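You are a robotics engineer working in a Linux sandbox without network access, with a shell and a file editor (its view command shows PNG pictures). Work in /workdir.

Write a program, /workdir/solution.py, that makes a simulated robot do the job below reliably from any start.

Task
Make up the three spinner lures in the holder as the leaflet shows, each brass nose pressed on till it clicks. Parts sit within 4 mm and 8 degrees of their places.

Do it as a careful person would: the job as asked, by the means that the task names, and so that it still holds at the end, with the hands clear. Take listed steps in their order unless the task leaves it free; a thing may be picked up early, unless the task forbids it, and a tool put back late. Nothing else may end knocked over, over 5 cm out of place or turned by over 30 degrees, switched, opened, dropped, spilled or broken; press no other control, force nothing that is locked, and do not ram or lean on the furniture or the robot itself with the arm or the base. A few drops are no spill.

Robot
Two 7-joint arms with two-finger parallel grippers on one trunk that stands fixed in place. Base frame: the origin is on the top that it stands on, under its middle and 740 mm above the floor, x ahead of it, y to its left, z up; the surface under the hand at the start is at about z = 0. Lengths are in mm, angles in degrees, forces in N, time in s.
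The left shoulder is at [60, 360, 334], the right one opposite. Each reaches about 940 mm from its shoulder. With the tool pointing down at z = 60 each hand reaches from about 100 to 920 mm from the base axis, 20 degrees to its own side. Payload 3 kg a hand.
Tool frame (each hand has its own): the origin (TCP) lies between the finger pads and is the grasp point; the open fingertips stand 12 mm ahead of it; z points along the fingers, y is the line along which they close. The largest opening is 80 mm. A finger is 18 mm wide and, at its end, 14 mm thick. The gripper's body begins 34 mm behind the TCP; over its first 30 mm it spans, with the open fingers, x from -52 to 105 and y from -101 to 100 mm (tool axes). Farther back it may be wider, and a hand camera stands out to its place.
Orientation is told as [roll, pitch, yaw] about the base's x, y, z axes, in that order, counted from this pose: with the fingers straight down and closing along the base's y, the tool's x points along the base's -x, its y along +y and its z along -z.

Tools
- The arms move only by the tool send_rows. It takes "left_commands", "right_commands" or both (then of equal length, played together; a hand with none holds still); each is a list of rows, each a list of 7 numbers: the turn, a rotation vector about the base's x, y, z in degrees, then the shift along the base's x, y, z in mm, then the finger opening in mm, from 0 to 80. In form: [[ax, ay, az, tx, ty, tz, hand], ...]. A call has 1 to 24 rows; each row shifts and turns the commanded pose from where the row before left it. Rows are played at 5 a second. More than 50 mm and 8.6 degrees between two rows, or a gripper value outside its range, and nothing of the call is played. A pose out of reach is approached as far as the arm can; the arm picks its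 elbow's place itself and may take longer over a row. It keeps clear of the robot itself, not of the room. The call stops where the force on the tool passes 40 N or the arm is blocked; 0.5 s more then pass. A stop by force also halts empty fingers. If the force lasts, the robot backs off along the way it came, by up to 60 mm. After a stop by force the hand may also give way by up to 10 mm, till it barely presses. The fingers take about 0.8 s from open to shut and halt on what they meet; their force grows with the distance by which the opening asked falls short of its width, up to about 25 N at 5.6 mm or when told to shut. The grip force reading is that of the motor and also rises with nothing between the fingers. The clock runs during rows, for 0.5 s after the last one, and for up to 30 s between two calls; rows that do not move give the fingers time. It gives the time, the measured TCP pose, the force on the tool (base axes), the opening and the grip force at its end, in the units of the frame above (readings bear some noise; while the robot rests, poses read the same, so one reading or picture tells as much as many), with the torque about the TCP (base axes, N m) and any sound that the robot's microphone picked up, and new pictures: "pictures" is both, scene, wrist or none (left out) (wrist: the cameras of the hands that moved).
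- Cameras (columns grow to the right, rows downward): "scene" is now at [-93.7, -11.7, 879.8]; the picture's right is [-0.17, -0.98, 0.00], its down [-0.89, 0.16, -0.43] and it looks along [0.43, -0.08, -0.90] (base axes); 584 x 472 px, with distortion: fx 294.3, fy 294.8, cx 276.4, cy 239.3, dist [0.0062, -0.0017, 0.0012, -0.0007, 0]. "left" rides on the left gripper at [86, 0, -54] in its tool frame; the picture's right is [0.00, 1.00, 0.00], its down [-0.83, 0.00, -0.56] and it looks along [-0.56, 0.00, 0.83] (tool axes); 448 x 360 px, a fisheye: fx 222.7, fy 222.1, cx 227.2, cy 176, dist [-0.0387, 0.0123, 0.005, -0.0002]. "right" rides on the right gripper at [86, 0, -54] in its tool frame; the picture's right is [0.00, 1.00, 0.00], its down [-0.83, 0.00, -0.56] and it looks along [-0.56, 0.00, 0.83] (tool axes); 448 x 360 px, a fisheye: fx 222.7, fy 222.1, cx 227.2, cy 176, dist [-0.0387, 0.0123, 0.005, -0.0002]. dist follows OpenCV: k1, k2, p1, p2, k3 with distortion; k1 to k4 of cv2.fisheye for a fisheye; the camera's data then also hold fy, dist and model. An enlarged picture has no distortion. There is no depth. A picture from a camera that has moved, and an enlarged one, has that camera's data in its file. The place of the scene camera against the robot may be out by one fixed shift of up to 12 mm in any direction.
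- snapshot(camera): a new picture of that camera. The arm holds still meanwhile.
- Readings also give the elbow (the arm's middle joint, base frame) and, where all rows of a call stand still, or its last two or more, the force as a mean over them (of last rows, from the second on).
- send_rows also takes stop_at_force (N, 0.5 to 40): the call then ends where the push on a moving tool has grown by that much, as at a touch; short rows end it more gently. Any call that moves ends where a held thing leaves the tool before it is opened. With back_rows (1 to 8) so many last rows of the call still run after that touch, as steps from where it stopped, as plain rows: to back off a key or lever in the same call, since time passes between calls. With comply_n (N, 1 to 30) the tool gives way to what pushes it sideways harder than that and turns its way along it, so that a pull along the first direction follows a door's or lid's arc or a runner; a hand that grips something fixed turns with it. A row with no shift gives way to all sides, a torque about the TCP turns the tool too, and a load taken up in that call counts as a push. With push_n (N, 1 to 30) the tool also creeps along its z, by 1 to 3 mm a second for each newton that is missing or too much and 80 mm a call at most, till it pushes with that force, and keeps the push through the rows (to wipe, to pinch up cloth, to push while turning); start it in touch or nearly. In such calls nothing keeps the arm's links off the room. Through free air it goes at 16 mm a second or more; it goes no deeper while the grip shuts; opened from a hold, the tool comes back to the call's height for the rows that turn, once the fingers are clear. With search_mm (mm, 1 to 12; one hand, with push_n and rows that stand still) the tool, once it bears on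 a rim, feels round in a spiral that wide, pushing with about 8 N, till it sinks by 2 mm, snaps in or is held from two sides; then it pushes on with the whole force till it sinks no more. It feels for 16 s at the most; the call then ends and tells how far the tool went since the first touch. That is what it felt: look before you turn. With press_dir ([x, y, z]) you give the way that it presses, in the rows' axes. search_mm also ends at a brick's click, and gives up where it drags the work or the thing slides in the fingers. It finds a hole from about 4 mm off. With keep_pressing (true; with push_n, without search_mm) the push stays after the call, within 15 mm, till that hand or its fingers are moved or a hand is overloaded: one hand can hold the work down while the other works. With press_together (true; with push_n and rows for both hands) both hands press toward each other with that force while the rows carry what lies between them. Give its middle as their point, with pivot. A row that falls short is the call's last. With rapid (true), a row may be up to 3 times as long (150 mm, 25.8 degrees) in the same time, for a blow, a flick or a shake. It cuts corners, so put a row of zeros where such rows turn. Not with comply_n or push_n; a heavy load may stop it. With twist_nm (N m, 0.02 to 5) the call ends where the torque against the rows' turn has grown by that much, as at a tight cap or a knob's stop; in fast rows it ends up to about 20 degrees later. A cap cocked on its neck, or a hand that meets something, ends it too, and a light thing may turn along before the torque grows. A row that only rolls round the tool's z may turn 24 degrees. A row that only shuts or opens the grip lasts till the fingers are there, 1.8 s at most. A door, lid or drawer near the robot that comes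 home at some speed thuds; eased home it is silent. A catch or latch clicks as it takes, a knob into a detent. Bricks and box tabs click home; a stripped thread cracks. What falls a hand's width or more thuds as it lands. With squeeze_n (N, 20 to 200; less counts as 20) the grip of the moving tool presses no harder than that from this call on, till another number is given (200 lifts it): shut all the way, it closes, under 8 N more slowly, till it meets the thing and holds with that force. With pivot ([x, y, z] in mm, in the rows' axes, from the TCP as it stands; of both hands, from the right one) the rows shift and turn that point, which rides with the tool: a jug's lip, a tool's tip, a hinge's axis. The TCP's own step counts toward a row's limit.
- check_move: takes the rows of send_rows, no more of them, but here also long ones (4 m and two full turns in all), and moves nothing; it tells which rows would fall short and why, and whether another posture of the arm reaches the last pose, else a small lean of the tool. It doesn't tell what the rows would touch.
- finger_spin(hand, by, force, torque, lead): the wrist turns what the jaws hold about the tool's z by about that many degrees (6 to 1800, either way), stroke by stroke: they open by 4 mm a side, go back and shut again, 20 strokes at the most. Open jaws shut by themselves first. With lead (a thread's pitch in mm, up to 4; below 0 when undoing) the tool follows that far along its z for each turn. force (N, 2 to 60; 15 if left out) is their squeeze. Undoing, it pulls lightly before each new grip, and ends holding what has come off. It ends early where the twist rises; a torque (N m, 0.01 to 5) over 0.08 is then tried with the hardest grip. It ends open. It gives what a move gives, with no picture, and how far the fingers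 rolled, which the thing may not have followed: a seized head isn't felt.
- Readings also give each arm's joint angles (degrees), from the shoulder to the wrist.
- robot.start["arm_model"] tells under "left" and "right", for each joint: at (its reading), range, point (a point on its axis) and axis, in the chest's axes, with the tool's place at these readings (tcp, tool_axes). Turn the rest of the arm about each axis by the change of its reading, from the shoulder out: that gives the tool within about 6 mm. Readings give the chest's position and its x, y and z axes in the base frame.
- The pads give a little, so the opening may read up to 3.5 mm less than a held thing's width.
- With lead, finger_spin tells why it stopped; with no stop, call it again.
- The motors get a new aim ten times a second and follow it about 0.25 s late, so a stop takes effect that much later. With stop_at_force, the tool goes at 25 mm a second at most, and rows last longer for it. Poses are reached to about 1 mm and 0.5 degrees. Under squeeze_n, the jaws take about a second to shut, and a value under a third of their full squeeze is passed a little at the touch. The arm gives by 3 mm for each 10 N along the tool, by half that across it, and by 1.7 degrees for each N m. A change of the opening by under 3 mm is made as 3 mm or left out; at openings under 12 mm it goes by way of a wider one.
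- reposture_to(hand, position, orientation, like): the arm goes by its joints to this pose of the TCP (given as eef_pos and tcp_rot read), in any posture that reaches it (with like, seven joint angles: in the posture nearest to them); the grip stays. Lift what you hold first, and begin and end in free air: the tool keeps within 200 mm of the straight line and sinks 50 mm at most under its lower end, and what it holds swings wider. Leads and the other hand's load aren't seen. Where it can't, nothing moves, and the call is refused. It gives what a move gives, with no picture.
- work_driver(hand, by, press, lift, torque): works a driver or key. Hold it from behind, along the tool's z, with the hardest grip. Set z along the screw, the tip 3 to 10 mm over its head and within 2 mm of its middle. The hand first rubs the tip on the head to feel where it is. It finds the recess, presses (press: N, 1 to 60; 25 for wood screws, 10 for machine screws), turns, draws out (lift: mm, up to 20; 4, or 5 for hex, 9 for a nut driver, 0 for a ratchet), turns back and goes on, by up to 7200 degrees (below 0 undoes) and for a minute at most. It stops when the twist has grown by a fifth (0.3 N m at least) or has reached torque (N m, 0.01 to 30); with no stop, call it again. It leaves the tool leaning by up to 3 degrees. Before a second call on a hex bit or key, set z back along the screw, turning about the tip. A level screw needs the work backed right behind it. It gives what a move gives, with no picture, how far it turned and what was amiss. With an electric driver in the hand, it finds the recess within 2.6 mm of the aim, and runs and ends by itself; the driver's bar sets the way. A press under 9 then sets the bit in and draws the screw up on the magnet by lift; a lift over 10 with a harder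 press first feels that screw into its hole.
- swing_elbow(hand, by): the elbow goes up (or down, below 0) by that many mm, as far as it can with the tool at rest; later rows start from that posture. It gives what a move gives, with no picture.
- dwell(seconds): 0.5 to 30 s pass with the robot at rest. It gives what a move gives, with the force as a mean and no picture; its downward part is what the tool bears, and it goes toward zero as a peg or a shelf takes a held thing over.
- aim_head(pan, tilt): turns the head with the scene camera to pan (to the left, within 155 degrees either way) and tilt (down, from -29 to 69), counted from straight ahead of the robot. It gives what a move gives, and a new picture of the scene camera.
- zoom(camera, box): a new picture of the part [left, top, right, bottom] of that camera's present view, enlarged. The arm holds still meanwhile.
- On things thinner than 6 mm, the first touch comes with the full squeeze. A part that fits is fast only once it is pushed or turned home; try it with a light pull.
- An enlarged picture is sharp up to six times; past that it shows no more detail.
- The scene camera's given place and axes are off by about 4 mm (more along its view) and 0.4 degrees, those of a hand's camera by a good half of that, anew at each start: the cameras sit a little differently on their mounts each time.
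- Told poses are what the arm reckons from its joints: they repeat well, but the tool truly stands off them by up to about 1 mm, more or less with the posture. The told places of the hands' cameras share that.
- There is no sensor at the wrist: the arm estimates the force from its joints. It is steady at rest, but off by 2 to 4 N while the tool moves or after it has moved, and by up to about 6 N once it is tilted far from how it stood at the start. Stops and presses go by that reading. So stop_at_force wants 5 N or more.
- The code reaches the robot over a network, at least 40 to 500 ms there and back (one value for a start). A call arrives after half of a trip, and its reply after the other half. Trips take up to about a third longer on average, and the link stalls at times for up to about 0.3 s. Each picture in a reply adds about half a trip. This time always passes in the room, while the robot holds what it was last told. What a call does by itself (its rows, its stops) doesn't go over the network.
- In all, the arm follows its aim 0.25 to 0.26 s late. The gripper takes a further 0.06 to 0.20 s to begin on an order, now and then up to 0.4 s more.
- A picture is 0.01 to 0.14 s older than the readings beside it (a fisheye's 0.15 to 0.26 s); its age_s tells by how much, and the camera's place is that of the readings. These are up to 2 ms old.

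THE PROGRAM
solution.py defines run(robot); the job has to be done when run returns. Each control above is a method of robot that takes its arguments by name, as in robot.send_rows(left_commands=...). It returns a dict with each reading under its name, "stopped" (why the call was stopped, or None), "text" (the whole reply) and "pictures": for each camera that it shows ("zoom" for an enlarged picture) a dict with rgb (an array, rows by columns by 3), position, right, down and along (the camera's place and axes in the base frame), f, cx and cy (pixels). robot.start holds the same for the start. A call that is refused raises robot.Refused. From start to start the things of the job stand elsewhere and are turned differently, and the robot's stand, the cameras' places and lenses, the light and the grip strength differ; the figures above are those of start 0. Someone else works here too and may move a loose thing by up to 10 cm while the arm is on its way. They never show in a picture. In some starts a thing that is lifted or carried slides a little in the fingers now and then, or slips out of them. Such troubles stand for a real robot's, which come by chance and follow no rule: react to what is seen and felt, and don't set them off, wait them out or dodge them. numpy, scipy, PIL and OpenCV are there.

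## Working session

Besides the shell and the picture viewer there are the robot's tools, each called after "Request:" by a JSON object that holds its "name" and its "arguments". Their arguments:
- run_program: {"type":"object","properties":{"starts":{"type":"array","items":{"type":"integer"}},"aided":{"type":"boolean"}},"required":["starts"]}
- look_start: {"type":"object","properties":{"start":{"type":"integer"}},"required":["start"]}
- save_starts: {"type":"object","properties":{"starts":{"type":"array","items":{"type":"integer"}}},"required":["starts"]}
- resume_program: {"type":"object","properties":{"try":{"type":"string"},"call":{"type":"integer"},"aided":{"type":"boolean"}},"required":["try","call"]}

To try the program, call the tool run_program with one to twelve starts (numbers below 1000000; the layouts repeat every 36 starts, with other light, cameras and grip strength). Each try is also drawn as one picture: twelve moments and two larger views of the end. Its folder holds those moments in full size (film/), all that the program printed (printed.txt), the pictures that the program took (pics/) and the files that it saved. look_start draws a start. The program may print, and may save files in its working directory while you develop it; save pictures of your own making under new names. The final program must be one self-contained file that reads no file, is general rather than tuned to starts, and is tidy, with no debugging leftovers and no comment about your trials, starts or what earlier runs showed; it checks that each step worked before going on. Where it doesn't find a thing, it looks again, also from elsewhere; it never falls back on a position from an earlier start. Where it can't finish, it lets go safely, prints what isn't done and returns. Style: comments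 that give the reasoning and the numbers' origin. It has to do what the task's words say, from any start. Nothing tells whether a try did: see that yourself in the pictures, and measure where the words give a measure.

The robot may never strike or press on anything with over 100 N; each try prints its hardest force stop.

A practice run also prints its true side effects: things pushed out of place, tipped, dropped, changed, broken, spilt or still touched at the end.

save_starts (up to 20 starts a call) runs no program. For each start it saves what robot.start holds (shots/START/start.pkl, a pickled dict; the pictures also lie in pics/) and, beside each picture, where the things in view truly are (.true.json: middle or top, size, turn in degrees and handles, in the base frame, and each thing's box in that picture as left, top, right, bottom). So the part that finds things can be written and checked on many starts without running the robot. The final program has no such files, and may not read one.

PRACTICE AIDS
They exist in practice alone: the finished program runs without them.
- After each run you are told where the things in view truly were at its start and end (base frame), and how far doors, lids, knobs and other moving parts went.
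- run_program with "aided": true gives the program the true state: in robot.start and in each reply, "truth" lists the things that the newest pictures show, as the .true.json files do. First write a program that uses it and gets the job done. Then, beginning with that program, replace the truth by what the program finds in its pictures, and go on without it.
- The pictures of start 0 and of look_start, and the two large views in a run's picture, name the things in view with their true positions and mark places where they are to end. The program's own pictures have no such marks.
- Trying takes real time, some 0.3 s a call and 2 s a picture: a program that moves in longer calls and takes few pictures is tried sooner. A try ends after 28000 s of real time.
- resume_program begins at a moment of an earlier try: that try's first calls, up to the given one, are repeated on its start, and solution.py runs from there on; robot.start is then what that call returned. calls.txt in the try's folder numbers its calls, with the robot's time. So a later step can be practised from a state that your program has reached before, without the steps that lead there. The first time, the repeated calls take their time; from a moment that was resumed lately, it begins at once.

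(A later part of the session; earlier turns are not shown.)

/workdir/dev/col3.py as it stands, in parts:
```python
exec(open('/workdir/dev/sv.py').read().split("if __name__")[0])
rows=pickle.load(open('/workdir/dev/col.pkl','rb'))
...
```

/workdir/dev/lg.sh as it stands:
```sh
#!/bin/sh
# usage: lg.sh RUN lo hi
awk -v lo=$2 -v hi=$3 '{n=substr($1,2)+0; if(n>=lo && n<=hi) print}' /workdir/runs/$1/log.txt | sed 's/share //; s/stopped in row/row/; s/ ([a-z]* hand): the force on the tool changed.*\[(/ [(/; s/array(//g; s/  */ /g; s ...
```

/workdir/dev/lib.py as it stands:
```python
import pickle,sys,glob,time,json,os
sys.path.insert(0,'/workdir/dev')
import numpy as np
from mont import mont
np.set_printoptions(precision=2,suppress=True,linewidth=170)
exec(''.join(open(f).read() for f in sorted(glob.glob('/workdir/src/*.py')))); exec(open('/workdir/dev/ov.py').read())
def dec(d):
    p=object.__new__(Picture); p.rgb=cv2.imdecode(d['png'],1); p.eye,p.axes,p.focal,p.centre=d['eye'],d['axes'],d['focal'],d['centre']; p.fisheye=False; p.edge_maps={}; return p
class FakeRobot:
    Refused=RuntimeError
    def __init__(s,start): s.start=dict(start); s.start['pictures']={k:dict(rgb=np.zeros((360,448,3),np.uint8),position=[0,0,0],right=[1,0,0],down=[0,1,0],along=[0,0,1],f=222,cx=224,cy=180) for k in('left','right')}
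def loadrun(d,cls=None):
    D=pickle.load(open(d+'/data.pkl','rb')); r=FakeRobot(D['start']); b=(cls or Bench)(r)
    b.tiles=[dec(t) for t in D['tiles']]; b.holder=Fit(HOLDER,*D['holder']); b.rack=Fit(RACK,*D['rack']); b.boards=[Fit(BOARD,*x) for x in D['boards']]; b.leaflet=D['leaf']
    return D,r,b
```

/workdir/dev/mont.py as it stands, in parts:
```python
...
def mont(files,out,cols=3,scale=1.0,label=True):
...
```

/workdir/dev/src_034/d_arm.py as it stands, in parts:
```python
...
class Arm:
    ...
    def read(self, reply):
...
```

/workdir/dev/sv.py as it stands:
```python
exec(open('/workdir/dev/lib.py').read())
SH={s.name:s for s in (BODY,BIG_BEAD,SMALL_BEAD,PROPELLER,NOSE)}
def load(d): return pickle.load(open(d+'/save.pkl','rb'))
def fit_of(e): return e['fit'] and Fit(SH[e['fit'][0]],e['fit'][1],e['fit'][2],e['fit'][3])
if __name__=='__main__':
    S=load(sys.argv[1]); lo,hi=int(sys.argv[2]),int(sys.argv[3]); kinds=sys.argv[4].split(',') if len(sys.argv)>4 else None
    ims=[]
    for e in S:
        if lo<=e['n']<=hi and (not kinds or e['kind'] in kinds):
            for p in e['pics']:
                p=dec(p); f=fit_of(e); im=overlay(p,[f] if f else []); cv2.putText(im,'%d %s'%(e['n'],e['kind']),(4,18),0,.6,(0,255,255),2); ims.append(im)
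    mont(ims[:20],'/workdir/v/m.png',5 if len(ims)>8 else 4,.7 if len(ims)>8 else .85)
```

```bash
cd /workdir; dev/lg.sh 034_start254 155 320 200
```

```text
[156 235s] in hand yellow body 0.74 at [410.72 88.49 44.6 ] tilt 0.1 yaw -0 | ('yellow lure body', [0.83, -0.52, 0.6 ]), 0) moved [-0.06 0.12 -0.3 ] gap 1.6 fitted
[156 235s] gap 1.6 held [-0.02 0.09 66.8 ]
[159 241s] DROP at [406.6 200.4 127 ] 0.62
[161 244s] PRINT the body is not in the fingers
[162 246s] SWEEP 1
[169 252s] inspect right nw [144 430.] yellow body 0.78 at [406.48 200.39 0 ] tilt 0 yaw -1 | ('yellow lure body', [1.48, 0.39, 0 ]), 0) 4s
[169 252s] choose True (14.1, 'right cost 8 room 12.6 yaw -15 tilt -0 at [406.48 200.39 68 ] q [58 36 -0 102 0 42 73.]') 1s
[174 264s] up 0.83
[174 264s] inspect right nw [146 429.] yellow body 0.83 at [406.58 200.31 0 ] tilt 0 yaw -1 | ('yellow lure body', [1.58, 0.31, 0 ]), 0) 1s
[174 264s] choose True (14.1, 'right cost 8 room 12.6 yaw -15 tilt -0 at [406.58 200.31 68 ] q [58 36 -0 102 0 42 73.]') 0s
[174 264s] pick body 14.1 right cost 8 room 12.6 yaw -15 tilt -0 at [406.58 200.31 68 ] q [58 36 -0 102 0 42 73.]
[183 279s] in hand yellow body 0.80 at [406.34 199.72 39.94] tilt 0.1 yaw -1 | ('yellow lure body', [1.27, -0.24, -0.06]), 0) moved [0.02 0.1 -0.44] gap 1.4 fitted
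[183 279s] gap 1.4 held [-0.2 0.06 67.46]
[189 287s] entry [-0.06 0.14 0 ] right [61 41 2 93 -2 46 -42.] tilt 0
[191 289s] in hand yellow body 0.88 at [389.96 261.75 35.83] tilt 0.1 yaw 120 | ('yellow lure body', [1 , -0.28, -0.17]), 0) moved [-0.01 0.02 0.01] gap 1.4 fitted
[194 296s] let go at [390.6 261.9 73.9] F [-1 2.8 0.5] gap 1.4 tilt 0 part [390.36 261.95 6.43] tilt 0
[200 303s] upright yellow body 0.86 at [390.51 261.59 6.07] tilt 0.2 yaw 120 | ('yellow lure body', [1.33, -0.35, 0.07]), 0)
[200 303s] PRINT yellow lure: yellow body in place
[200 303s] choose True (14.1, 'right cost 7 room 15 yaw -255 tilt 0 at [434.4 189.88 72 ] q [56 36 0 100 -0 44 -49.]') 1s
[205 309s] up 0.85
[205 309s] inspect right nw [173 441.] green body 0.85 at [434.78 190.27 4 ] tilt 0 yaw -0 | ('green lure body', [1.78, 0.27, 0 ]), 0) 1s
[205 309s] choose True (14.1, 'right cost 7 room 15 yaw -255 tilt 0 at [434.78 190.27 72 ] q [56 36 0 100 -0 44 -49.]') 0s
[205 309s] pick body 14.1 right cost 7 room 15 yaw -255 tilt 0 at [434.78 190.27 72 ] q [56 36 0 100 -0 44 -49.]
[214 323s] in hand green body 0.76 at [435.15 190.6 43.34] tilt 0.2 yaw -0 | ('green lure body', [1.2 , -0.56, 0.34]), 0) moved [-0.13 0.09 -0.74] gap 1.4 fitted
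[214 323s] gap 1.4 held [0 0.09 67.76]
[216 328s] DROP at [372.9 212.5 125.7] 0.70
[218 331s] PRINT the body is not in the fingers
[219 333s] SWEEP 1
[226 339s] inspect right nw [152 412.] green body 0.81 at [388.97 167.96 6.9 ] tilt 90 yaw 152 | ('green lure body', [2.28, 0.59, -0.1 ]), 90) 5s
[226 339s] shift? body [398.44 185.57 6.9 ] inf NoneType 0s
[226 339s] choose True None 0s
[226 339s] shift? body [422.47 139.26 24 ] 7 Grip 1s
[226 339s] PRINT moving the blue body to where there is more room
[232 354s] up 0.85
[232 354s] inspect right nw [200 397.] blue body 0.85 at [422.81 139.31 4 ] tilt 0 yaw 0 | ('blue lure body', [1.81, -0.69, 0 ]), 0) 1s
[232 354s] shift? body [422.81 139.31 24 ] 7 Grip 0s
[232 354s] pick body 14.1 right cost 7 room 15 yaw -15 tilt -0 at [422.81 139.31 72 ] q [54 29 0 112 -0 38 69.]
[241 369s] in hand blue body 0.79 at [423.16 138.77 44.21] tilt 0.1 yaw -0 | ('blue lure body', [1.11, -0.22, 0.21]), 0) moved [-0.02 0.14 0.19] gap 1.4 fitted
[241 369s] gap 1.4 held [-0.41 0.14 67.79]
[246 383s] let go at [159.2 138.7 68.5] F [-0.9 -0.3 0.5] gap 1.4 tilt 0 part [159.14 138.54 0.71] tilt 0
[253 391s] up 0.81
[253 391s] inspect right nw [15 210.] blue body 0.81 at [159.14 138.75 0 ] tilt 0 yaw -105 | ('blue lure body', [1.14, -0.25, 0 ]), 0) 1s
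[253 391s] shift? body [398.44 185.57 6.9 ] inf NoneType 1s
[253 391s] choose True None 1s
[253 391s] PRINT no room to take the green body
[254 394s] shift? body [398.44 185.57 6.9 ] inf NoneType 1s
[254 394s] choose True None 1s
[254 394s] PRINT no room to take the green body
[254 394s] choose True (14.1, 'right cost 7 room 15 yaw -120 tilt -0 at [159.14 138.75 68 ] q [79 16 0 136 -0 28 -161.]') 0s
[259 399s] up 0.82
[259 399s] inspect right nw [14 211.] blue body 0.82 at [159.33 138.88 0 ] tilt 0 yaw -105 | ('blue lure body', [1.33, -0.12, 0 ]), 0) 1s
[259 399s] choose True (14.1, 'right cost 7 room 15 yaw -120 tilt 0 at [159.33 138.88 68 ] q [79 16 0 136 -0 28 -161.]') 0s
[259 399s] pick body 14.1 right cost 7 room 15 yaw -120 tilt 0 at [159.33 138.88 68 ] q [79 16 0 136 -0 28 -161.]
[266 412s] in hand blue body 0.79 at [159.26 138.17 40.03] tilt 0.2 yaw -105 | ('blue lure body', [1.32, 0.27, 0.03]), 0) moved [-0.09 0.17 -0.23] gap 1.4 fitted
[266 412s] gap 1.4 held [-0.17 0.17 67.37]
[268 415s] DROP at [262.7 171.5 124.7] 0.72
[270 418s] PRINT the body is not in the fingers
[277 428s] inspect right nw [151 413.] green body 0.74 at [388.64 167.35 6.9 ] tilt 90 yaw -28 | ('green lure body', [1.49, 0.23, -0.1 ]), 90) 5s
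[277 428s] SWEEP 1
[277 428s] SURVEY
[289 439s] HIDING []
[289 439s] SWEEP 6
[289 439s] SWEEP 15
[289 439s] PRINT the blue body is nowhere to be seen
[296 453s] inspect right nw [150 412.] green body 0.74 at [388.47 168.14 6.9 ] tilt 90 yaw 152 | ('green lure body', [1.57, 0.89, -0.1 ]), 90) 5s
[296 453s] SWEEP 0
[296 453s] SURVEY
[308 465s] HIDING []
[308 465s] SWEEP 6
[308 465s] SWEEP 15
[308 465s] PRINT the blue body is nowhere to be seen
[309 465s] CAP
[309 465s] cpu 84 MB 301
```

```bash
cd /workdir; dev/lg.sh 034_start253 155 800 200 | grep -v "up share\|shift?"
```

```text
[159 254s] inspect right nw [209 350.] None 3s
[170 273s] inspect left nw [92 314.] None 3s
[175 282s] inspect left nw [87 130.] None 3s
[175 282s] head [6.13 1.26 -1.65 -0.37 -0 0.03] 12 rack [456.71 -162.97 -0 ] boards [[217.16, -59.91, -0 ]), [465.57, -392.84, -0 ])]
[175 282s] SWEEP 0
[175 282s] SURVEY
[192 305s] inspect left nw [203 223.] brass nose 0.75 at [294.49 -9.22 6.34] tilt 90 yaw -122 | ('brass nose', [-0.13, -0.35, 0.34]), 89) 3s
[192 305s] choose True (14.1, 'left cost 7 room 15 yaw -210 tilt -0 at [494.15 -199.25 72 ] q [52 43 -0 88 0 49 -158.]') 0s
[199 318s] up 0.86
[199 318s] inspect left nw [209 490.] yellow body 0.86 at [493.94 -199.42 4 ] tilt 0 yaw 0 | ('yellow lure body', [-0.06, -0.42, 0 ]), 0) 1s
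[199 318s] choose True (14.1, 'left cost 7 room 15 yaw -210 tilt -0 at [493.94 -199.42 72 ] q [52 43 -0 88 0 49 -158.]') 0s
[199 318s] pick body 14.1 left cost 7 room 15 yaw -210 tilt -0 at [493.94 -199.42 72 ] q [52 43 -0 88 0 49 -158.]
[208 334s] in hand yellow body 0.71 at [493.34 -199.03 44.19] tilt 0.2 yaw 0 | ('yellow lure body', [0.51, 0.06, 0.19]), 0) moved [0.02 0.21 -0.59] gap 1.7 fitted
[208 334s] gap 1.7 held [-0.83 0.28 67.01]
[210 337s] DROP at [456.9 -202.3 129.8] 0.19
[212 340s] PRINT the body is not in the fingers
[213 342s] SWEEP 1
[224 359s] inspect right nw [146 460.] yellow body 0.74 at [444.95 -209.28 5.37] tilt 70.9 yaw -155 | ('yellow lure body', [0.52, 0.57, 0.12]), 71) 5s
[224 359s] choose False ('SHOVE', 'right cost 66 room 1.8 yaw 60 tilt -24 at [456.49 -231.54 16.62] q [22 16 1 147 100 14 -136.]') 1s
[230 374s] inspect right nw [150 454.] None 5s
[230 374s] PRINT the body is no longer where it was
[231 380s] SWEEP 1
[243 398s] inspect left nw [150 452.] yellow body 0.83 at [444.84 -210.12 5.28] tilt 70.1 yaw -171 | ('yellow lure body', [0.36, 0.58, 0.64]), 71) 5s
[243 398s] choose False ('SHOVE', 'right cost 77 room 1.5 yaw 60 tilt -24 at [456.48 -232.08 16.62] q [22 16 1 147 100 14 -136.]') 1s
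[253 420s] inspect right nw [149 454.] yellow body 0.82 at [444.55 -209.47 5.33] tilt 70.4 yaw -154 | ('yellow lure body', [0.79, -1.2 , 0.4 ]), 71) 5s
[253 420s] choose False ('SHOVE', 'right cost 77 room 1.5 yaw 60 tilt -24 at [457.1 -230.52 16.62] q [22 16 1 147 100 14 -135.]') 0s
[253 420s] shove yellow body 0.82 at [444.55 -209.47 5.33] tilt 70.4 yaw -154 | ('yellow lure body', [0.79, -1.2 , 0.4 ]), 71) by [-20.78 12 0 ] stroke [[457.1, -230.5, 16.6], [432.9, -216.5, 16.6]] r
[262 443s] shoved to [406.09 -204.02 12.03]
[262 443s] choose True None 1s
[262 443s] PRINT moving the blue body to where there is more room
[272 462s] up 0.88
[272 462s] inspect left nw [208 438.] blue body 0.88 at [457.07 -162.9 4 ] tilt 0 yaw 0 | ('blue lure body', [0.07, 0.1 , 0 ]), 0) 1s
[272 462s] pick body 14.1 left cost 7 room 15 yaw -210 tilt -0 at [457.07 -162.9 72 ] q [53 35 -0 103 0 43 -157.]
[280 477s] in hand blue body 0.83 at [456.96 -162.66 43.56] tilt 0.2 yaw 0 | ('blue lure body', [0.12, -0.68, 0.56]), 0) moved [-0.07 0.1 -0.56] gap 1.7 fitted
[280 477s] gap 1.7 held [-0.28 0.09 68.24]
[283 487s] let go at [106.5 -169.6 69.1] F [0 -0.1 -1.3] gap 1.7 tilt -0 part [106.54 -170.02 0.86] tilt 0
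[290 496s] up 0.76
[290 496s] inspect left nw [-45 195.] blue body 0.76 at [106.11 -170.03 0 ] tilt 0 yaw 1 | ('blue lure body', [0.11, -0.03, 0 ]), 0) 1s
[290 496s] choose False ('SHOVE', 'left cost 33 room 5.4 yaw 60 tilt 0 at [438.64 -214.49 14 ] q [67 47 -12 92 14 42 109.]') 1s
[296 508s] inspect left nw [143 431.] yellow body 0.76 at [426.64 -195.32 5.32] tilt 70.3 yaw -161 | ('yellow lure body', [0.43, 0.33, -0.51]), 70) 6s
[296 508s] choose False ('SHOVE', 'left cost 33 room 5.2 yaw 60 tilt 0 at [439.52 -215.37 14 ] q [67 47 -12 92 14 42 109.]') 1s
[296 508s] shove yellow body 0.76 at [426.64 -195.32 5.32] tilt 70.3 yaw -161 | ('yellow lure body', [0.43, 0.33, -0.51]), 70) by [-20.78 12 0 ] stroke [[439.5, -215.4, 14.0], [415.3, -201.4, 14.0]] l
[304 531s] shoved to [387.99 -189.25 12.06]
[304 531s] choose False ('SHOVE', 'left cost 54 room 2.5 yaw 60 tilt 0 at [419.87 -201.42 14 ] q [69 44 -13 98 14 39 109.]') 1s
[309 538s] inspect left nw [141 408.] None 8s
[309 538s] PRINT the body is no longer where it was
[310 547s] SWEEP 1
[318 558s] inspect left nw [142 406.] yellow body 0.82 at [406.95 -183.47 4.96] tilt 66.9 yaw -153 | ('yellow lure body', [-0.27, -0.71, 0.62]), 68) 9s
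[318 558s] choose False (13, 'left cost 54 room 15 yaw 19 tilt 0 at [351.01 -202.35 37.95] q [63 35 -0 108 0 37 81.]') 1s
[323 574s] inspect left nw [142 409.] yellow body 0.81 at [406.97 -183.27 5.17] tilt 68.9 yaw -167 | ('yellow lure body', [-0.32, -2.08, -0.66]), 68) 7s
[323 574s] choose False ('SHOVE', 'left cost 52 room 2.7 yaw 60 tilt 0 at [421.06 -201.84 14 ] q [69 44 -13 98 14 40 109.]') 1s
[323 574s] shove yellow body 0.81 at [406.97 -183.27 5.17] tilt 68.9 yaw -167 | ('yellow lure body', [-0.32, -2.08, -0.66]), 68) by [-20.78 12 0 ] stroke [[421.1, -201.8, 14.0], [396.8, -187.8, 14.0]]
[335 604s] shoved to [368.72 -177.85 12.36]
[335 604s] choose True None 1s
[335 604s] PRINT moving the green body to where there is more room
[343 621s] up 0.88
[343 621s] inspect left nw [208 386.] green body 0.88 at [420.23 -126.33 4 ] tilt 0 yaw 0 | ('green lure body', [0.23, -0.33, 0 ]), 0) 2s
[343 621s] pick body 14.1 left cost 7 room 15 yaw -210 tilt 0 at [420.23 -126.33 72 ] q [54 28 -0 115 0 37 -157.]
[352 636s] in hand green body 0.82 at [419.81 -126.26 43.23] tilt 0.3 yaw -0 | ('green lure body', [0.03, -0.27, 0.23]), 0) moved [-0.14 0.12 -0.43] gap 1.7 fitted
[352 636s] gap 1.7 held [-0.02 0.09 68.17]
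[355 644s] let go at [360.8 -84.3 68.5] F [-0.7 -0.1 -0.7] gap 1.7 tilt -0 part [360.41 -84.46 0.33] tilt 0
[362 653s] up 0.73
[362 653s] inspect left nw [195 315.] green body 0.73 at [360.59 -84.58 0 ] tilt 0 yaw 0 | ('green lure body', [-0.41, -0.58, 0 ]), 0) 1s
[362 653s] choose True None 1s
[362 653s] PRINT moving the green body to where there is more room
[367 660s] up 0.73
[367 660s] inspect left nw [195 315.] green body 0.73 at [360.86 -84.76 0 ] tilt 0 yaw 0 | ('green lure body', [-0.14, -0.76, 0 ]), 0) 1s
[367 660s] pick body 14.1 left cost 7 room 15 yaw -210 tilt 0 at [360.86 -84.76 68 ] q [56 20 -0 130 0 30 -154.]
[374 673s] in hand green body 0.84 at [360.42 -84.96 40.08] tilt 0.5 yaw 0 | ('green lure body', [-0.23, -0.78, 1.08]), 0) moved [-0.11 0.24 -0.78] gap 1.7 fitted
[374 673s] gap 1.7 held [-0 0.31 67.52]
[377 680s] let go at [360.6 -84.6 68.3] F [-0.6 -0.1 -0.4] gap 1.7 tilt -0 part [360.12 -84.96 0.78] tilt 0
[384 689s] up 0.71
[384 689s] inspect left nw [195 315.] green body 0.71 at [360.15 -85.15 0 ] tilt 0 yaw 0 | ('green lure body', [0.15, -0.15, 0 ]), 0) 1s
[384 689s] choose True None 1s
[384 689s] PRINT moving the green body to where there is more room
[389 696s] up 0.72
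[389 696s] inspect left nw [194 315.] green body 0.72 at [360.35 -85.3 0 ] tilt 0 yaw 0 | ('green lure body', [0.35, -0.3 , 0 ]), 0) 1s
[389 696s] pick body 14.1 left cost 7 room 15 yaw -210 tilt -0 at [360.35 -85.3 68 ] q [56 20 -0 130 0 30 -154.]
[396 709s] in hand green body 0.82 at [359.29 -85.43 39.89] tilt 0.5 yaw -0 | ('green lure body', [-0.38, -0.28, 0.89]), 0) moved [-0.12 0.24 -0.69] gap 1.7 fitted
[396 709s] gap 1.7 held [-0.04 0.31 67.51]
[399 716s] let go at [360.4 -84.8 68.4] F [-1.3 0.6 -0.9] gap 1.7 tilt -0 part [359.89 -85.13 0.89] tilt 0
[406 725s] up 0.71
[406 725s] inspect left nw [194 315.] green body 0.71 at [360.01 -85.24 0 ] tilt 0 yaw 0 | ('green lure body', [0.01, -0.24, 0 ]), 0) 1s
[406 725s] choose True None 0s
[406 725s] PRINT moving the green body to where there is more room
[411 732s] up 0.74
[411 732s] inspect left nw [194 315.] green body 0.74 at [360.11 -85.25 0 ] tilt 0 yaw 0 | ('green lure body', [0.11, -0.25, 0 ]), 0) 1s
[411 732s] pick body 14.1 left cost 7 room 15 yaw -210 tilt 0 at [360.11 -85.25 68 ] q [56 20 -0 130 0 30 -154.]
[420 747s] in hand green body 0.80 at [359.76 -86.11 40.2 ] tilt 0.5 yaw -0 | ('green lure body', [0.1 , -0.95, 1.2 ]), 0) moved [-0.13 0.22 -0.7 ] gap 1.7 fitted
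[420 747s] gap 1.7 held [0.14 0.29 67.1 ]
[423 754s] let go at [360.8 -84.6 67.8] F [-0.1 0.4 -0.5] gap 1.7 tilt -0 part [360.46 -85.01 0.7 ] tilt 0
[430 763s] up 0.71
[430 763s] inspect left nw [195 315.] green body 0.71 at [360.82 -84.78 0 ] tilt 0 yaw -0 | ('green lure body', [0.82, -0.78, 0 ]), 0) 1s
[430 763s] choose True None 1s
[430 763s] PRINT moving the green body to where there is more room
[435 770s] up 0.71
[435 770s] inspect left nw [195 315.] green body 0.71 at [360.49 -84.81 0 ] tilt 0 yaw -0 | ('green lure body', [0.49, -0.81, 0 ]), 0) 1s
[435 770s] pick body 14.1 left cost 7 room 15 yaw -210 tilt 0 at [360.49 -84.81 68 ] q [56 19 -0 130 0 30 -154.]
[442 783s] in hand green body 0.84 at [360.32 -85.2 39.73] tilt 0.5 yaw -0 | ('green lure body', [0.69, 0 , 0.73]), 0) moved [-0.13 0.26 -0.83] gap 1.7 fitted
[442 783s] gap 1.7 held [0.02 0.36 67.27]
[445 790s] let go at [360.3 -84.8 68.1] F [-0.7 0.1 -1.1] gap 1.7 tilt -0 part [359.92 -85.26 0.83] tilt 1
[452 799s] up 0.73
[452 799s] inspect left nw [194 315.] green body 0.73 at [360.31 -85.01 0 ] tilt 0 yaw -0 | ('green lure body', [0.31, -0.01, 0 ]), 0) 1s
[452 799s] choose True None 1s
[452 799s] PRINT moving the green body to where there is more room
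[457 806s] up 0.73
[457 806s] inspect left nw [195 315.] green body 0.73 at [360.11 -85.16 0 ] tilt 0 yaw 0 | ('green lure body', [0.11, -0.16, 0 ]), 0) 1s
[457 806s] pick body 14.1 left cost 7 room 15 yaw -210 tilt 0 at [360.11 -85.16 68 ] q [56 20 -0 130 0 30 -154.]
[464 818s] in hand green body 0.85 at [359.4 -85.35 39.68] tilt 0.5 yaw 0 | ('green lure body', [-0.29, -0.15, 0.68]), 0) moved [-0.1 0.24 -0.48] gap 1.7 fitted
[464 818s] gap 1.7 held [-0.14 0.32 67.42]
[467 826s] let go at [360.9 -84.2 68 ] F [-1.2 0.2 -1.2] gap 1.7 tilt -0 part [360.4 -84.55 0.58] tilt 0
[474 834s] up 0.71
[474 834s] inspect left nw [195 315.] green body 0.71 at [360.72 -84.73 0 ] tilt 0 yaw 0 | ('green lure body', [-0.28, -0.73, 0 ]), 0) 1s
[474 834s] choose True None 1s
[474 834s] PRINT moving the green body to where there is more room
[479 841s] up 0.73
[479 841s] inspect left nw [195 315.] green body 0.73 at [360.7 -84.88 0 ] tilt 0 yaw 0 | ('green lure body', [-0.3 , -0.88, 0 ]), 0) 1s
[479 841s] pick body 14.1 left cost 7 room 15 yaw -210 tilt -0 at [360.7 -84.88 68 ] q [56 20 -0 130 0 30 -154.]
[488 856s] in hand green body 0.85 at [360.03 -85.07 39.1 ] tilt 0.5 yaw 0 | ('green lure body', [0.35, -0.9 , 1.1 ]), 0) moved [-0.11 0.25 -0.7 ] gap 1.7 fitted
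[488 856s] gap 1.7 held [-0.11 0.32 67.9 ]
[491 864s] let go at [360.5 -84.8 68.7] F [0.1 0.6 -0.9] gap 1.7 tilt -0 part [360.03 -85.17 0.8 ] tilt 0
[498 872s] up 0.71
[498 872s] inspect left nw [195 315.] green body 0.71 at [360.7 -85.21 0 ] tilt 0 yaw 0 | ('green lure body', [0.7 , -0.21, 0 ]), 0) 1s
[498 872s] choose True (14.1, 'left cost 7 room 15 yaw -210 tilt -0 at [360.7 -85.21 68 ] q [56 20 -0 130 0 30 -154.]') 0s
[503 878s] up 0.73
[503 878s] inspect left nw [195 315.] green body 0.73 at [360.55 -85.17 0 ] tilt 0 yaw 0 | ('green lure body', [0.55, -0.17, 0 ]), 0) 1s
[503 878s] choose True (14.1, 'left cost 7 room 15 yaw -210 tilt 0 at [360.55 -85.17 68 ] q [56 20 -0 130 0 30 -154.]') 0s
[503 878s] pick body 14.1 left cost 7 room 15 yaw -210 tilt 0 at [360.55 -85.17 68 ] q [56 20 -0 130 0 30 -154.]
[512 894s] in hand green body 0.84 at [359.61 -85.44 39.58] tilt 0.4 yaw -0 | ('green lure body', [-0.09, -0.31, 0.58]), 0) moved [-0.1 0.26 -0.68] gap 1.7 fitted
[512 894s] gap 1.7 held [-1 0.34 67.32]
[514 897s] DROP at [357.3 -170.9 125.2] 0.62
[516 900s] PRINT the body is not in the fingers
[522 908s] up 0.77
[522 908s] inspect left nw [-45 195.] blue body 0.77 at [106.21 -169.92 0 ] tilt 0 yaw 0 | ('blue lure body', [0.21, 0.08, 0 ]), 0) 1s
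[527 915s] inspect left nw [135 386.] None 6s
[527 915s] PRINT the body is no longer where it was
[528 922s] SWEEP 2
[535 930s] inspect left nw [160 348.] green body 0.81 at [342.41 -124.95 6.9 ] tilt 90 yaw -124 | ('green lure body', [-0.16, 0.07, -0.1 ]), 90) 5s
[535 930s] choose False ('SHOVE', 'left cost 57 room 15 yaw -214 tilt 0 at [355.99 -137.02 24.8 ] q [59 30 -0 120 0 29 -155.]') 4s
[541 948s] inspect left nw [158 350.] green body 0.84 at [342.36 -124.87 6.9 ] tilt 90 yaw -124 | ('green lure body', [-0.28, 0.05, -0.1 ]), 90) 5s
[541 948s] choose False ('SHOVE', 'left cost 57 room 15 yaw -214 tilt 0 at [355.91 -136.98 24.8 ] q [59 30 -0 120 0 29 -155.]') 2s
[541 948s] shove green body 0.84 at [342.36 -124.87 6.9 ] tilt 90 yaw -124 | ('green lure body', [-0.28, 0.05, -0.1 ]), 90) by [-5.8 -8.63 0 ] stroke [[355.9, -137.0, 24.8], [344.3, -154.2, 24.8]] DRA
[546 964s] stopped: row 7 [('left', [356.1, -137.1, 25.9], [-2.2, -0.8, 0.4])]
[547 965s] loaded aim [356.1 -137.1 24.2] at [356.3 -137.3 25.8] F [-2.9 0.4 4.7] gap 0.0
[548 968s] loaded aim [344.51 -154.37 24.2 ] at [344 -154.9 25.8] F [-0.7 -0.8 3.2] gap 0.0
[549 971s] shoved to [353.16 -144.65 6.9 ]
[549 971s] choose False (13, 'left cost 36 room 7.7 yaw -214 tilt 0 at [389.69 -169.18 13.5 ] q [58 37 -0 110 0 33 -156.]') 0s
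[554 976s] inspect left nw [147 352.] green body 0.85 at [336.34 -133.67 6.9 ] tilt 90 yaw 56 | ('green lure body', [-0.23, 0.35, -0.1 ]), 90) 5s
[554 976s] choose False (13, 'left cost 36 room 7.8 yaw -214 tilt -0 at [389.57 -169.19 13.5 ] q [58 37 -0 110 0 33 -156.]') 0s
[554 976s] pick body 13 left cost 36 room 7.8 yaw -214 tilt -0 at [389.57 -169.19 13.5 ] q [58 37 -0 110 0 33 -156.]
[557 986s] stopped: row 8 [('left', [390.4, -169.4, 26.5], [-0.5, 0.1, -0.7])]
[557 986s] PRINT the left hand met something on its way down
[558 988s] choose False (13, 'right cost 65 room 5.4 yaw -214 tilt 24 at [387.07 -167.53 16.12] q [30 12 -0 153 -82 21 -37.]') 0s
[569 1008s] inspect right nw [147 352.] green body 0.85 at [336.47 -133.28 6.89] tilt 90 yaw -124 | ('green lure body', [-0.22, 0.57, -0.11]), 90) 6s
[569 1008s] choose False (13, 'right cost 65 room 5.2 yaw -214 tilt 24 at [387.05 -167.38 16.12] q [30 12 -0 153 -82 22 -37.]') 0s
[569 1008s] pick body 13 right cost 65 room 5.2 yaw -214 tilt 24 at [387.05 -167.38 16.12] q [30 12 -0 153 -82 22 -37.]
[572 1020s] stopped: row 8 [('right', [386.2, -167.2, 28.1], [-1.0, 0.5, 3.1])]
[572 1020s] PRINT the right hand met something on its way down
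[573 1022s] choose False (13, 'left cost 37 room 7.7 yaw -34 tilt 0 at [389.53 -169.05 13.5 ] q [57 37 1 110 -1 33 25.]') 3s
[583 1040s] inspect left nw [147 352.] green body 0.84 at [336.7 -133.74 6.9 ] tilt 90 yaw -124 | ('green lure body', [0.15, 0.31, -0.1 ]), 90) 5s
[583 1040s] choose False (13, 'left cost 37 room 7.5 yaw -34 tilt -0 at [389.96 -169.22 13.5 ] q [57 37 1 110 -1 33 25.]') 1s
[583 1040s] pick body 13 left cost 37 room 7.5 yaw -34 tilt -0 at [389.96 -169.22 13.5 ] q [57 37 1 110 -1 33 25.]
[586 1052s] stopped: row 9 [('left', [390.9, -170.3, 26.4], [-1.2, -0.2, -0.7])]
[586 1052s] PRINT the left hand met something on its way down
[587 1054s] choose False (13, 'right cost 82 room 5.4 yaw -214 tilt -24 at [399.12 -175.32 19.92] q [24 14 -0 147 35 37 -154.]') 2s
[597 1074s] inspect right nw [147 352.] None 6s
[597 1074s] PRINT the body is no longer where it was
[598 1081s] SWEEP 1
[609 1098s] inspect left nw [150 346.] green body 0.69 at [336.9 -133.34 6.9 ] tilt 90 yaw 56 | ('green lure body', [-0.01, 0.17, -0.1 ]), 90) 8s
[609 1098s] choose False (13, 'right cost 80 room 6.2 yaw -34 tilt 24 at [398.72 -175.82 19.92] q [24 14 -0 147 35 37 26.]') 3s
[619 1123s] inspect right nw [148 352.] None 7s
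[619 1123s] PRINT the body is no longer where it was
[620 1132s] SWEEP 1
[631 1146s] inspect left nw [150 346.] green body 0.70 at [336.77 -133.77 6.9 ] tilt 90 yaw 55 | ('green lure body', [-0.22, -0.37, -0.1 ]), 90) 5s
[631 1146s] choose False (14.1, 'left cost 60 room 4 yaw -215 tilt 12 at [392.69 -172.46 15.11] q [54 36 3 116 -20 18 -140.]') 2s
[636 1161s] inspect left nw [147 352.] green body 0.87 at [336.51 -133.67 6.9 ] tilt 90 yaw 56 | ('green lure body', [-0.15, 0.22, -0.1 ]), 90) 5s
[636 1161s] choose False (14.1, 'left cost 64 room 3.5 yaw -214 tilt 12 at [392.93 -171.62 15.11] q [54 36 3 116 -20 18 -139.]') 1s
[636 1161s] pick body 14.1 left cost 64 room 3.5 yaw -214 tilt 12 at [392.93 -171.62 15.11] q [54 36 3 116 -20 18 -139.]
[639 1172s] stopped: row 8 [('left', [393.1, -172.7, 28.2], [-1.8, -1.1, 0.1])]
[639 1172s] PRINT the left hand met something on its way down
[640 1174s] choose False (13, 'left cost 79 room 5.9 yaw -214 tilt -24 at [398.74 -175.53 19.92] q [55 49 0 84 9 70 -163.]') 2s
[645 1182s] inspect left nw [147 352.] None 5s
[645 1182s] PRINT the body is no longer where it was
[646 1189s] SWEEP 1
[663 1217s] inspect left nw [148 350.] green body 0.72 at [336.71 -133.08 6.9 ] tilt 90 yaw -125 | ('green lure body', [-0.39, 0.16, -0.1 ]), 90) 5s
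[663 1217s] choose False (13, 'left cost 77 room 6.7 yaw -35 tilt 24 at [398.21 -176.01 19.92] q [56 49 -0 84 9 71 16.]') 2s
[668 1230s] inspect left nw [147 352.] None 5s
[668 1230s] PRINT the body is no longer where it was
[669 1237s] SWEEP 1
[676 1244s] inspect left nw [150 346.] green body 0.72 at [336.81 -133.3 6.9 ] tilt 90 yaw 55 | ('green lure body', [-0.38, -0.18, -0.1 ]), 90) 5s
[676 1244s] choose False (13, 'right cost 86 room 2 yaw -215 tilt -12 at [386.71 -168.39 15.11] q [31 12 -0 154 31 22 -144.]') 2s
[686 1268s] inspect right nw [147 352.] green body 0.82 at [335.59 -134.06 6.9 ] tilt 90 yaw 57 | ('green lure body', [-0.67, 0.43, -0.1 ]), 90) 5s
[686 1268s] choose False ('SHOVE', 'right cost 9 room 11.8 yaw -120 tilt -24 at [320.44 -123.88 16.62] q [44 14 0 148 -10 42 -187.]') 1s
[686 1268s] shove green body 0.82 at [335.59 -134.06 6.9 ] tilt 90 yaw 57 | ('green lure body', [-0.67, 0.43, -0.1 ]), 90) by [41.57 -24 0 ] stroke [[320.4, -123.9, 16.6], [365.5, -149.9, 16.6]] right
[695 1291s] shoved to [393.93 -168.95 6.9 ]
[695 1291s] choose False ('SHOVE', 'left cost 51 room 14.6 yaw -123 tilt 0 at [392.52 -167.44 24.8 ] q [58 36 0 110 -0 34 -65.]') 3s
[705 1310s] inspect left nw [159 398.] green body 0.83 at [377.48 -157.35 6.9 ] tilt 90 yaw 60 | ('green lure body', [-0.41, -0.6 , -0.1 ]), 90) 5s
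[705 1310s] choose False ('SHOVE', 'left cost 51 room 12.2 yaw -120 tilt 0 at [393.37 -165.82 24.8 ] q [57 36 0 110 -0 34 -62.]') 1s
[705 1310s] shove green body 0.83 at [377.48 -157.35 6.9 ] tilt 90 yaw 60 | ('green lure body', [-0.41, -0.6 , -0.1 ]), 90) by [-5.14 -9.04 0 ] stroke [[393.4, -165.8, 24.8], [383.1, -183.9, 24.8]] DR
[712 1329s] stopped: row 8 [('left', [394.2, -166.2, 25.9], [-0.2, -0.2, 0.7])]
[713 1331s] loaded aim [394.2 -166.2 24.2] at [394 -166.1 25.9] F [0.4 0.1 4.3] gap 0.0
[714 1333s] loaded aim [383.92 -184.28 24.2 ] at [384.2 -183.8 26.8] F [-0.2 2.5 5.5] gap 0.0
[715 1336s] shoved to [389.72 -176.28 6.9 ]
[715 1336s] choose False ('SHOVE', 'left cost 10 room 15 yaw -135 tilt 24 at [448.56 -238.35 16.62] q [62 55 -0 76 -27 60 -58.]') 2s
[720 1344s] inspect left nw [151 400.] green body 0.85 at [375.46 -161.6 6.89] tilt 90 yaw -119 | ('green lure body', [-0.31, -0.64, -0.11]), 90) 5s
[720 1344s] choose False ('SHOVE', 'left cost 58 room 15 yaw -119 tilt 0 at [388.94 -174.34 24.79] q [58 36 0 109 -0 35 -61.]') 2s
[720 1344s] shove green body 0.85 at [375.46 -161.6 6.89] tilt 90 yaw -119 | ('green lure body', [-0.31, -0.64, -0.11]), 90) by [-2.55 -4.53 0 ] stroke [[388.9, -174.3, 24.8], [383.9, -183.4, 24.8]] D
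[725 1360s] stopped: row 8 [('left', [389.1, -174.7, 26.0], [-0.6, 0.2, -0.4])]
[726 1362s] loaded aim [389.1 -174.7 24.3] at [389.3 -175 25.9] F [-1.2 1.1 3.5] gap 0.0
[727 1364s] loaded aim [384.01 -183.77 24.3 ] at [384.5 -185.1 26.6] F [-1 0 3.5] gap 0.0
[728 1367s] shoved to [390.35 -175.93 6.89]
[728 1367s] choose True (14.1, 'left cost 20 room 9.7 yaw -150 tilt -24 at [106.21 -169.92 68 ] q [83 19 -0 133 51 29 -113.]') 0s
[733 1373s] up 0.76
[733 1373s] inspect left nw [-45 195.] blue body 0.76 at [106.21 -169.96 0 ] tilt 0 yaw 1 | ('blue lure body', [0.21, 0.04, 0 ]), 0) 1s
[733 1373s] choose True (14.1, 'left cost 20 room 9.6 yaw -150 tilt -24 at [106.21 -169.96 68 ] q [83 19 -0 133 51 29 -113.]') 0s
[733 1373s] pick body 14.1 left cost 20 room 9.6 yaw -150 tilt -24 at [106.21 -169.96 68 ] q [83 19 -0 133 51 29 -113.]
[742 1389s] in hand blue body 0.83 at [105.37 -170.45 40.49] tilt 0.4 yaw 0 | ('blue lure body', [-0.41, -0.64, -0.51]), 0) moved [-0.15 0.01 0.08] gap 1.5 fitted
[742 1389s] gap 1.5 held [26.06 -0.08 61.75]
[744 1392s] DROP at [149.8 -208.3 129.7] 0.20
[746 1395s] PRINT the body is not in the fingers
[752 1404s] inspect left nw [152 400.] green body 0.83 at [376.03 -163.19 6.9 ] tilt 90 yaw -120 | ('green lure body', [0.19, -0.37, -0.1 ]), 90) 5s
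[752 1404s] SWEEP 1
[752 1404s] SURVEY
[764 1415s] HIDING []
[764 1415s] SWEEP 6
[764 1415s] SWEEP 15
[764 1415s] PRINT the blue body is nowhere to be seen
[771 1430s] inspect left nw [156 401.] green body 0.82 at [376.28 -162.11 6.9 ] tilt 90 yaw -120 | ('green lure body', [0.12, 0.16, -0.1 ]), 90) 5s
[771 1430s] SWEEP 0
[771 1430s] SURVEY
[783 1441s] HIDING []
[783 1441s] SWEEP 6
[783 1441s] SWEEP 15
[783 1441s] PRINT the blue body is nowhere to be seen
[783 1441s] SWEEP 0
[783 1441s] SURVEY
[799 1462s] up None
[799 1462s] inspect left nw [208 386.] None 1s
```

```bash
cd /workdir; for d in runs/0[12]*_start* runs/03[012]*_start*; do [ -f $d/log.txt ] || continue; n=$(grep -c " pick " $d/log.txt); [ $n -ge 10 ] || continue; echo -n "$d picks=$n: "; grep -B14 "PRINT the part has slipped\|PRINT the .* is not in the fingers" $d/log.txt | grep " pick \|PRINT the part has slipped\|not in the fingers" | sed 's/ cost.*//; s/\[[0-9]* [0-9]*s\]//' | tr '\n' ';' ; echo; done; rm -f v/m.png; python - <<'EOF'
exec(open('/workdir/dev/sv.py').read().split("if __name__")[0])
S=load('/workdir/runs/034_start253'); ims=[]
for e in S:
    if e['kind']=='inspect' and e['n'] in (230,309,527,597,619,645,668):
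        for p in e['pics']:
            im=dec(p).rgb[...,::-1].copy(); cv2.putText(im,str(e['n']),(4,18),0,.6,(0,255,255),2); ims.append(im)
mont(ims,'/workdir/v/m.png',5,.7)
EOF
```

```text
runs/020_start144 picks=15: 
runs/021_start146 picks=42: 
runs/021_start149 picks=40: 
runs/021_start154 picks=10: 
runs/022_start180 picks=25: 
runs/022_start181 picks=21:   pick nose 24.7 right;  pick nose 24.7 right; PRINT the nose is not in the fingers;
runs/022_start183 picks=14: 
runs/022_start187 picks=24:   pick nose 24.7 right; PRINT the nose is not in the fingers;
runs/022_start188 picks=19: 
runs/022_start194 picks=17: 
runs/022_start197 picks=18: 
runs/022_start199 picks=17: 
runs/025_start216 picks=24:   pick nose 24.7 right;  pick nose 24.7 right; PRINT the part has slipped from the fingers;
runs/025_start233 picks=25: 
runs/025_start234 picks=21: 
runs/025_start235 picks=20:   pick nose 16.7 left; PRINT the part has slipped from the fingers;  pick nose 40.89204791928174 left; PRINT the part has slipped from the fingers;
runs/026_start217 picks=23: 
runs/026_start223 picks=23: 
runs/026_start224 picks=19: 
runs/026_start230 picks=34: 
runs/026_start271 picks=18: 
runs/032_start219 picks=24:   pick propeller 54.6 left; PRINT the part has slipped from the fingers;  pick propeller 22.8 left; PRINT the part has slipped from the fingers;
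runs/032_start230 picks=20: 
runs/032_start260 picks=21: 
runs/032_start307 picks=24: 
```

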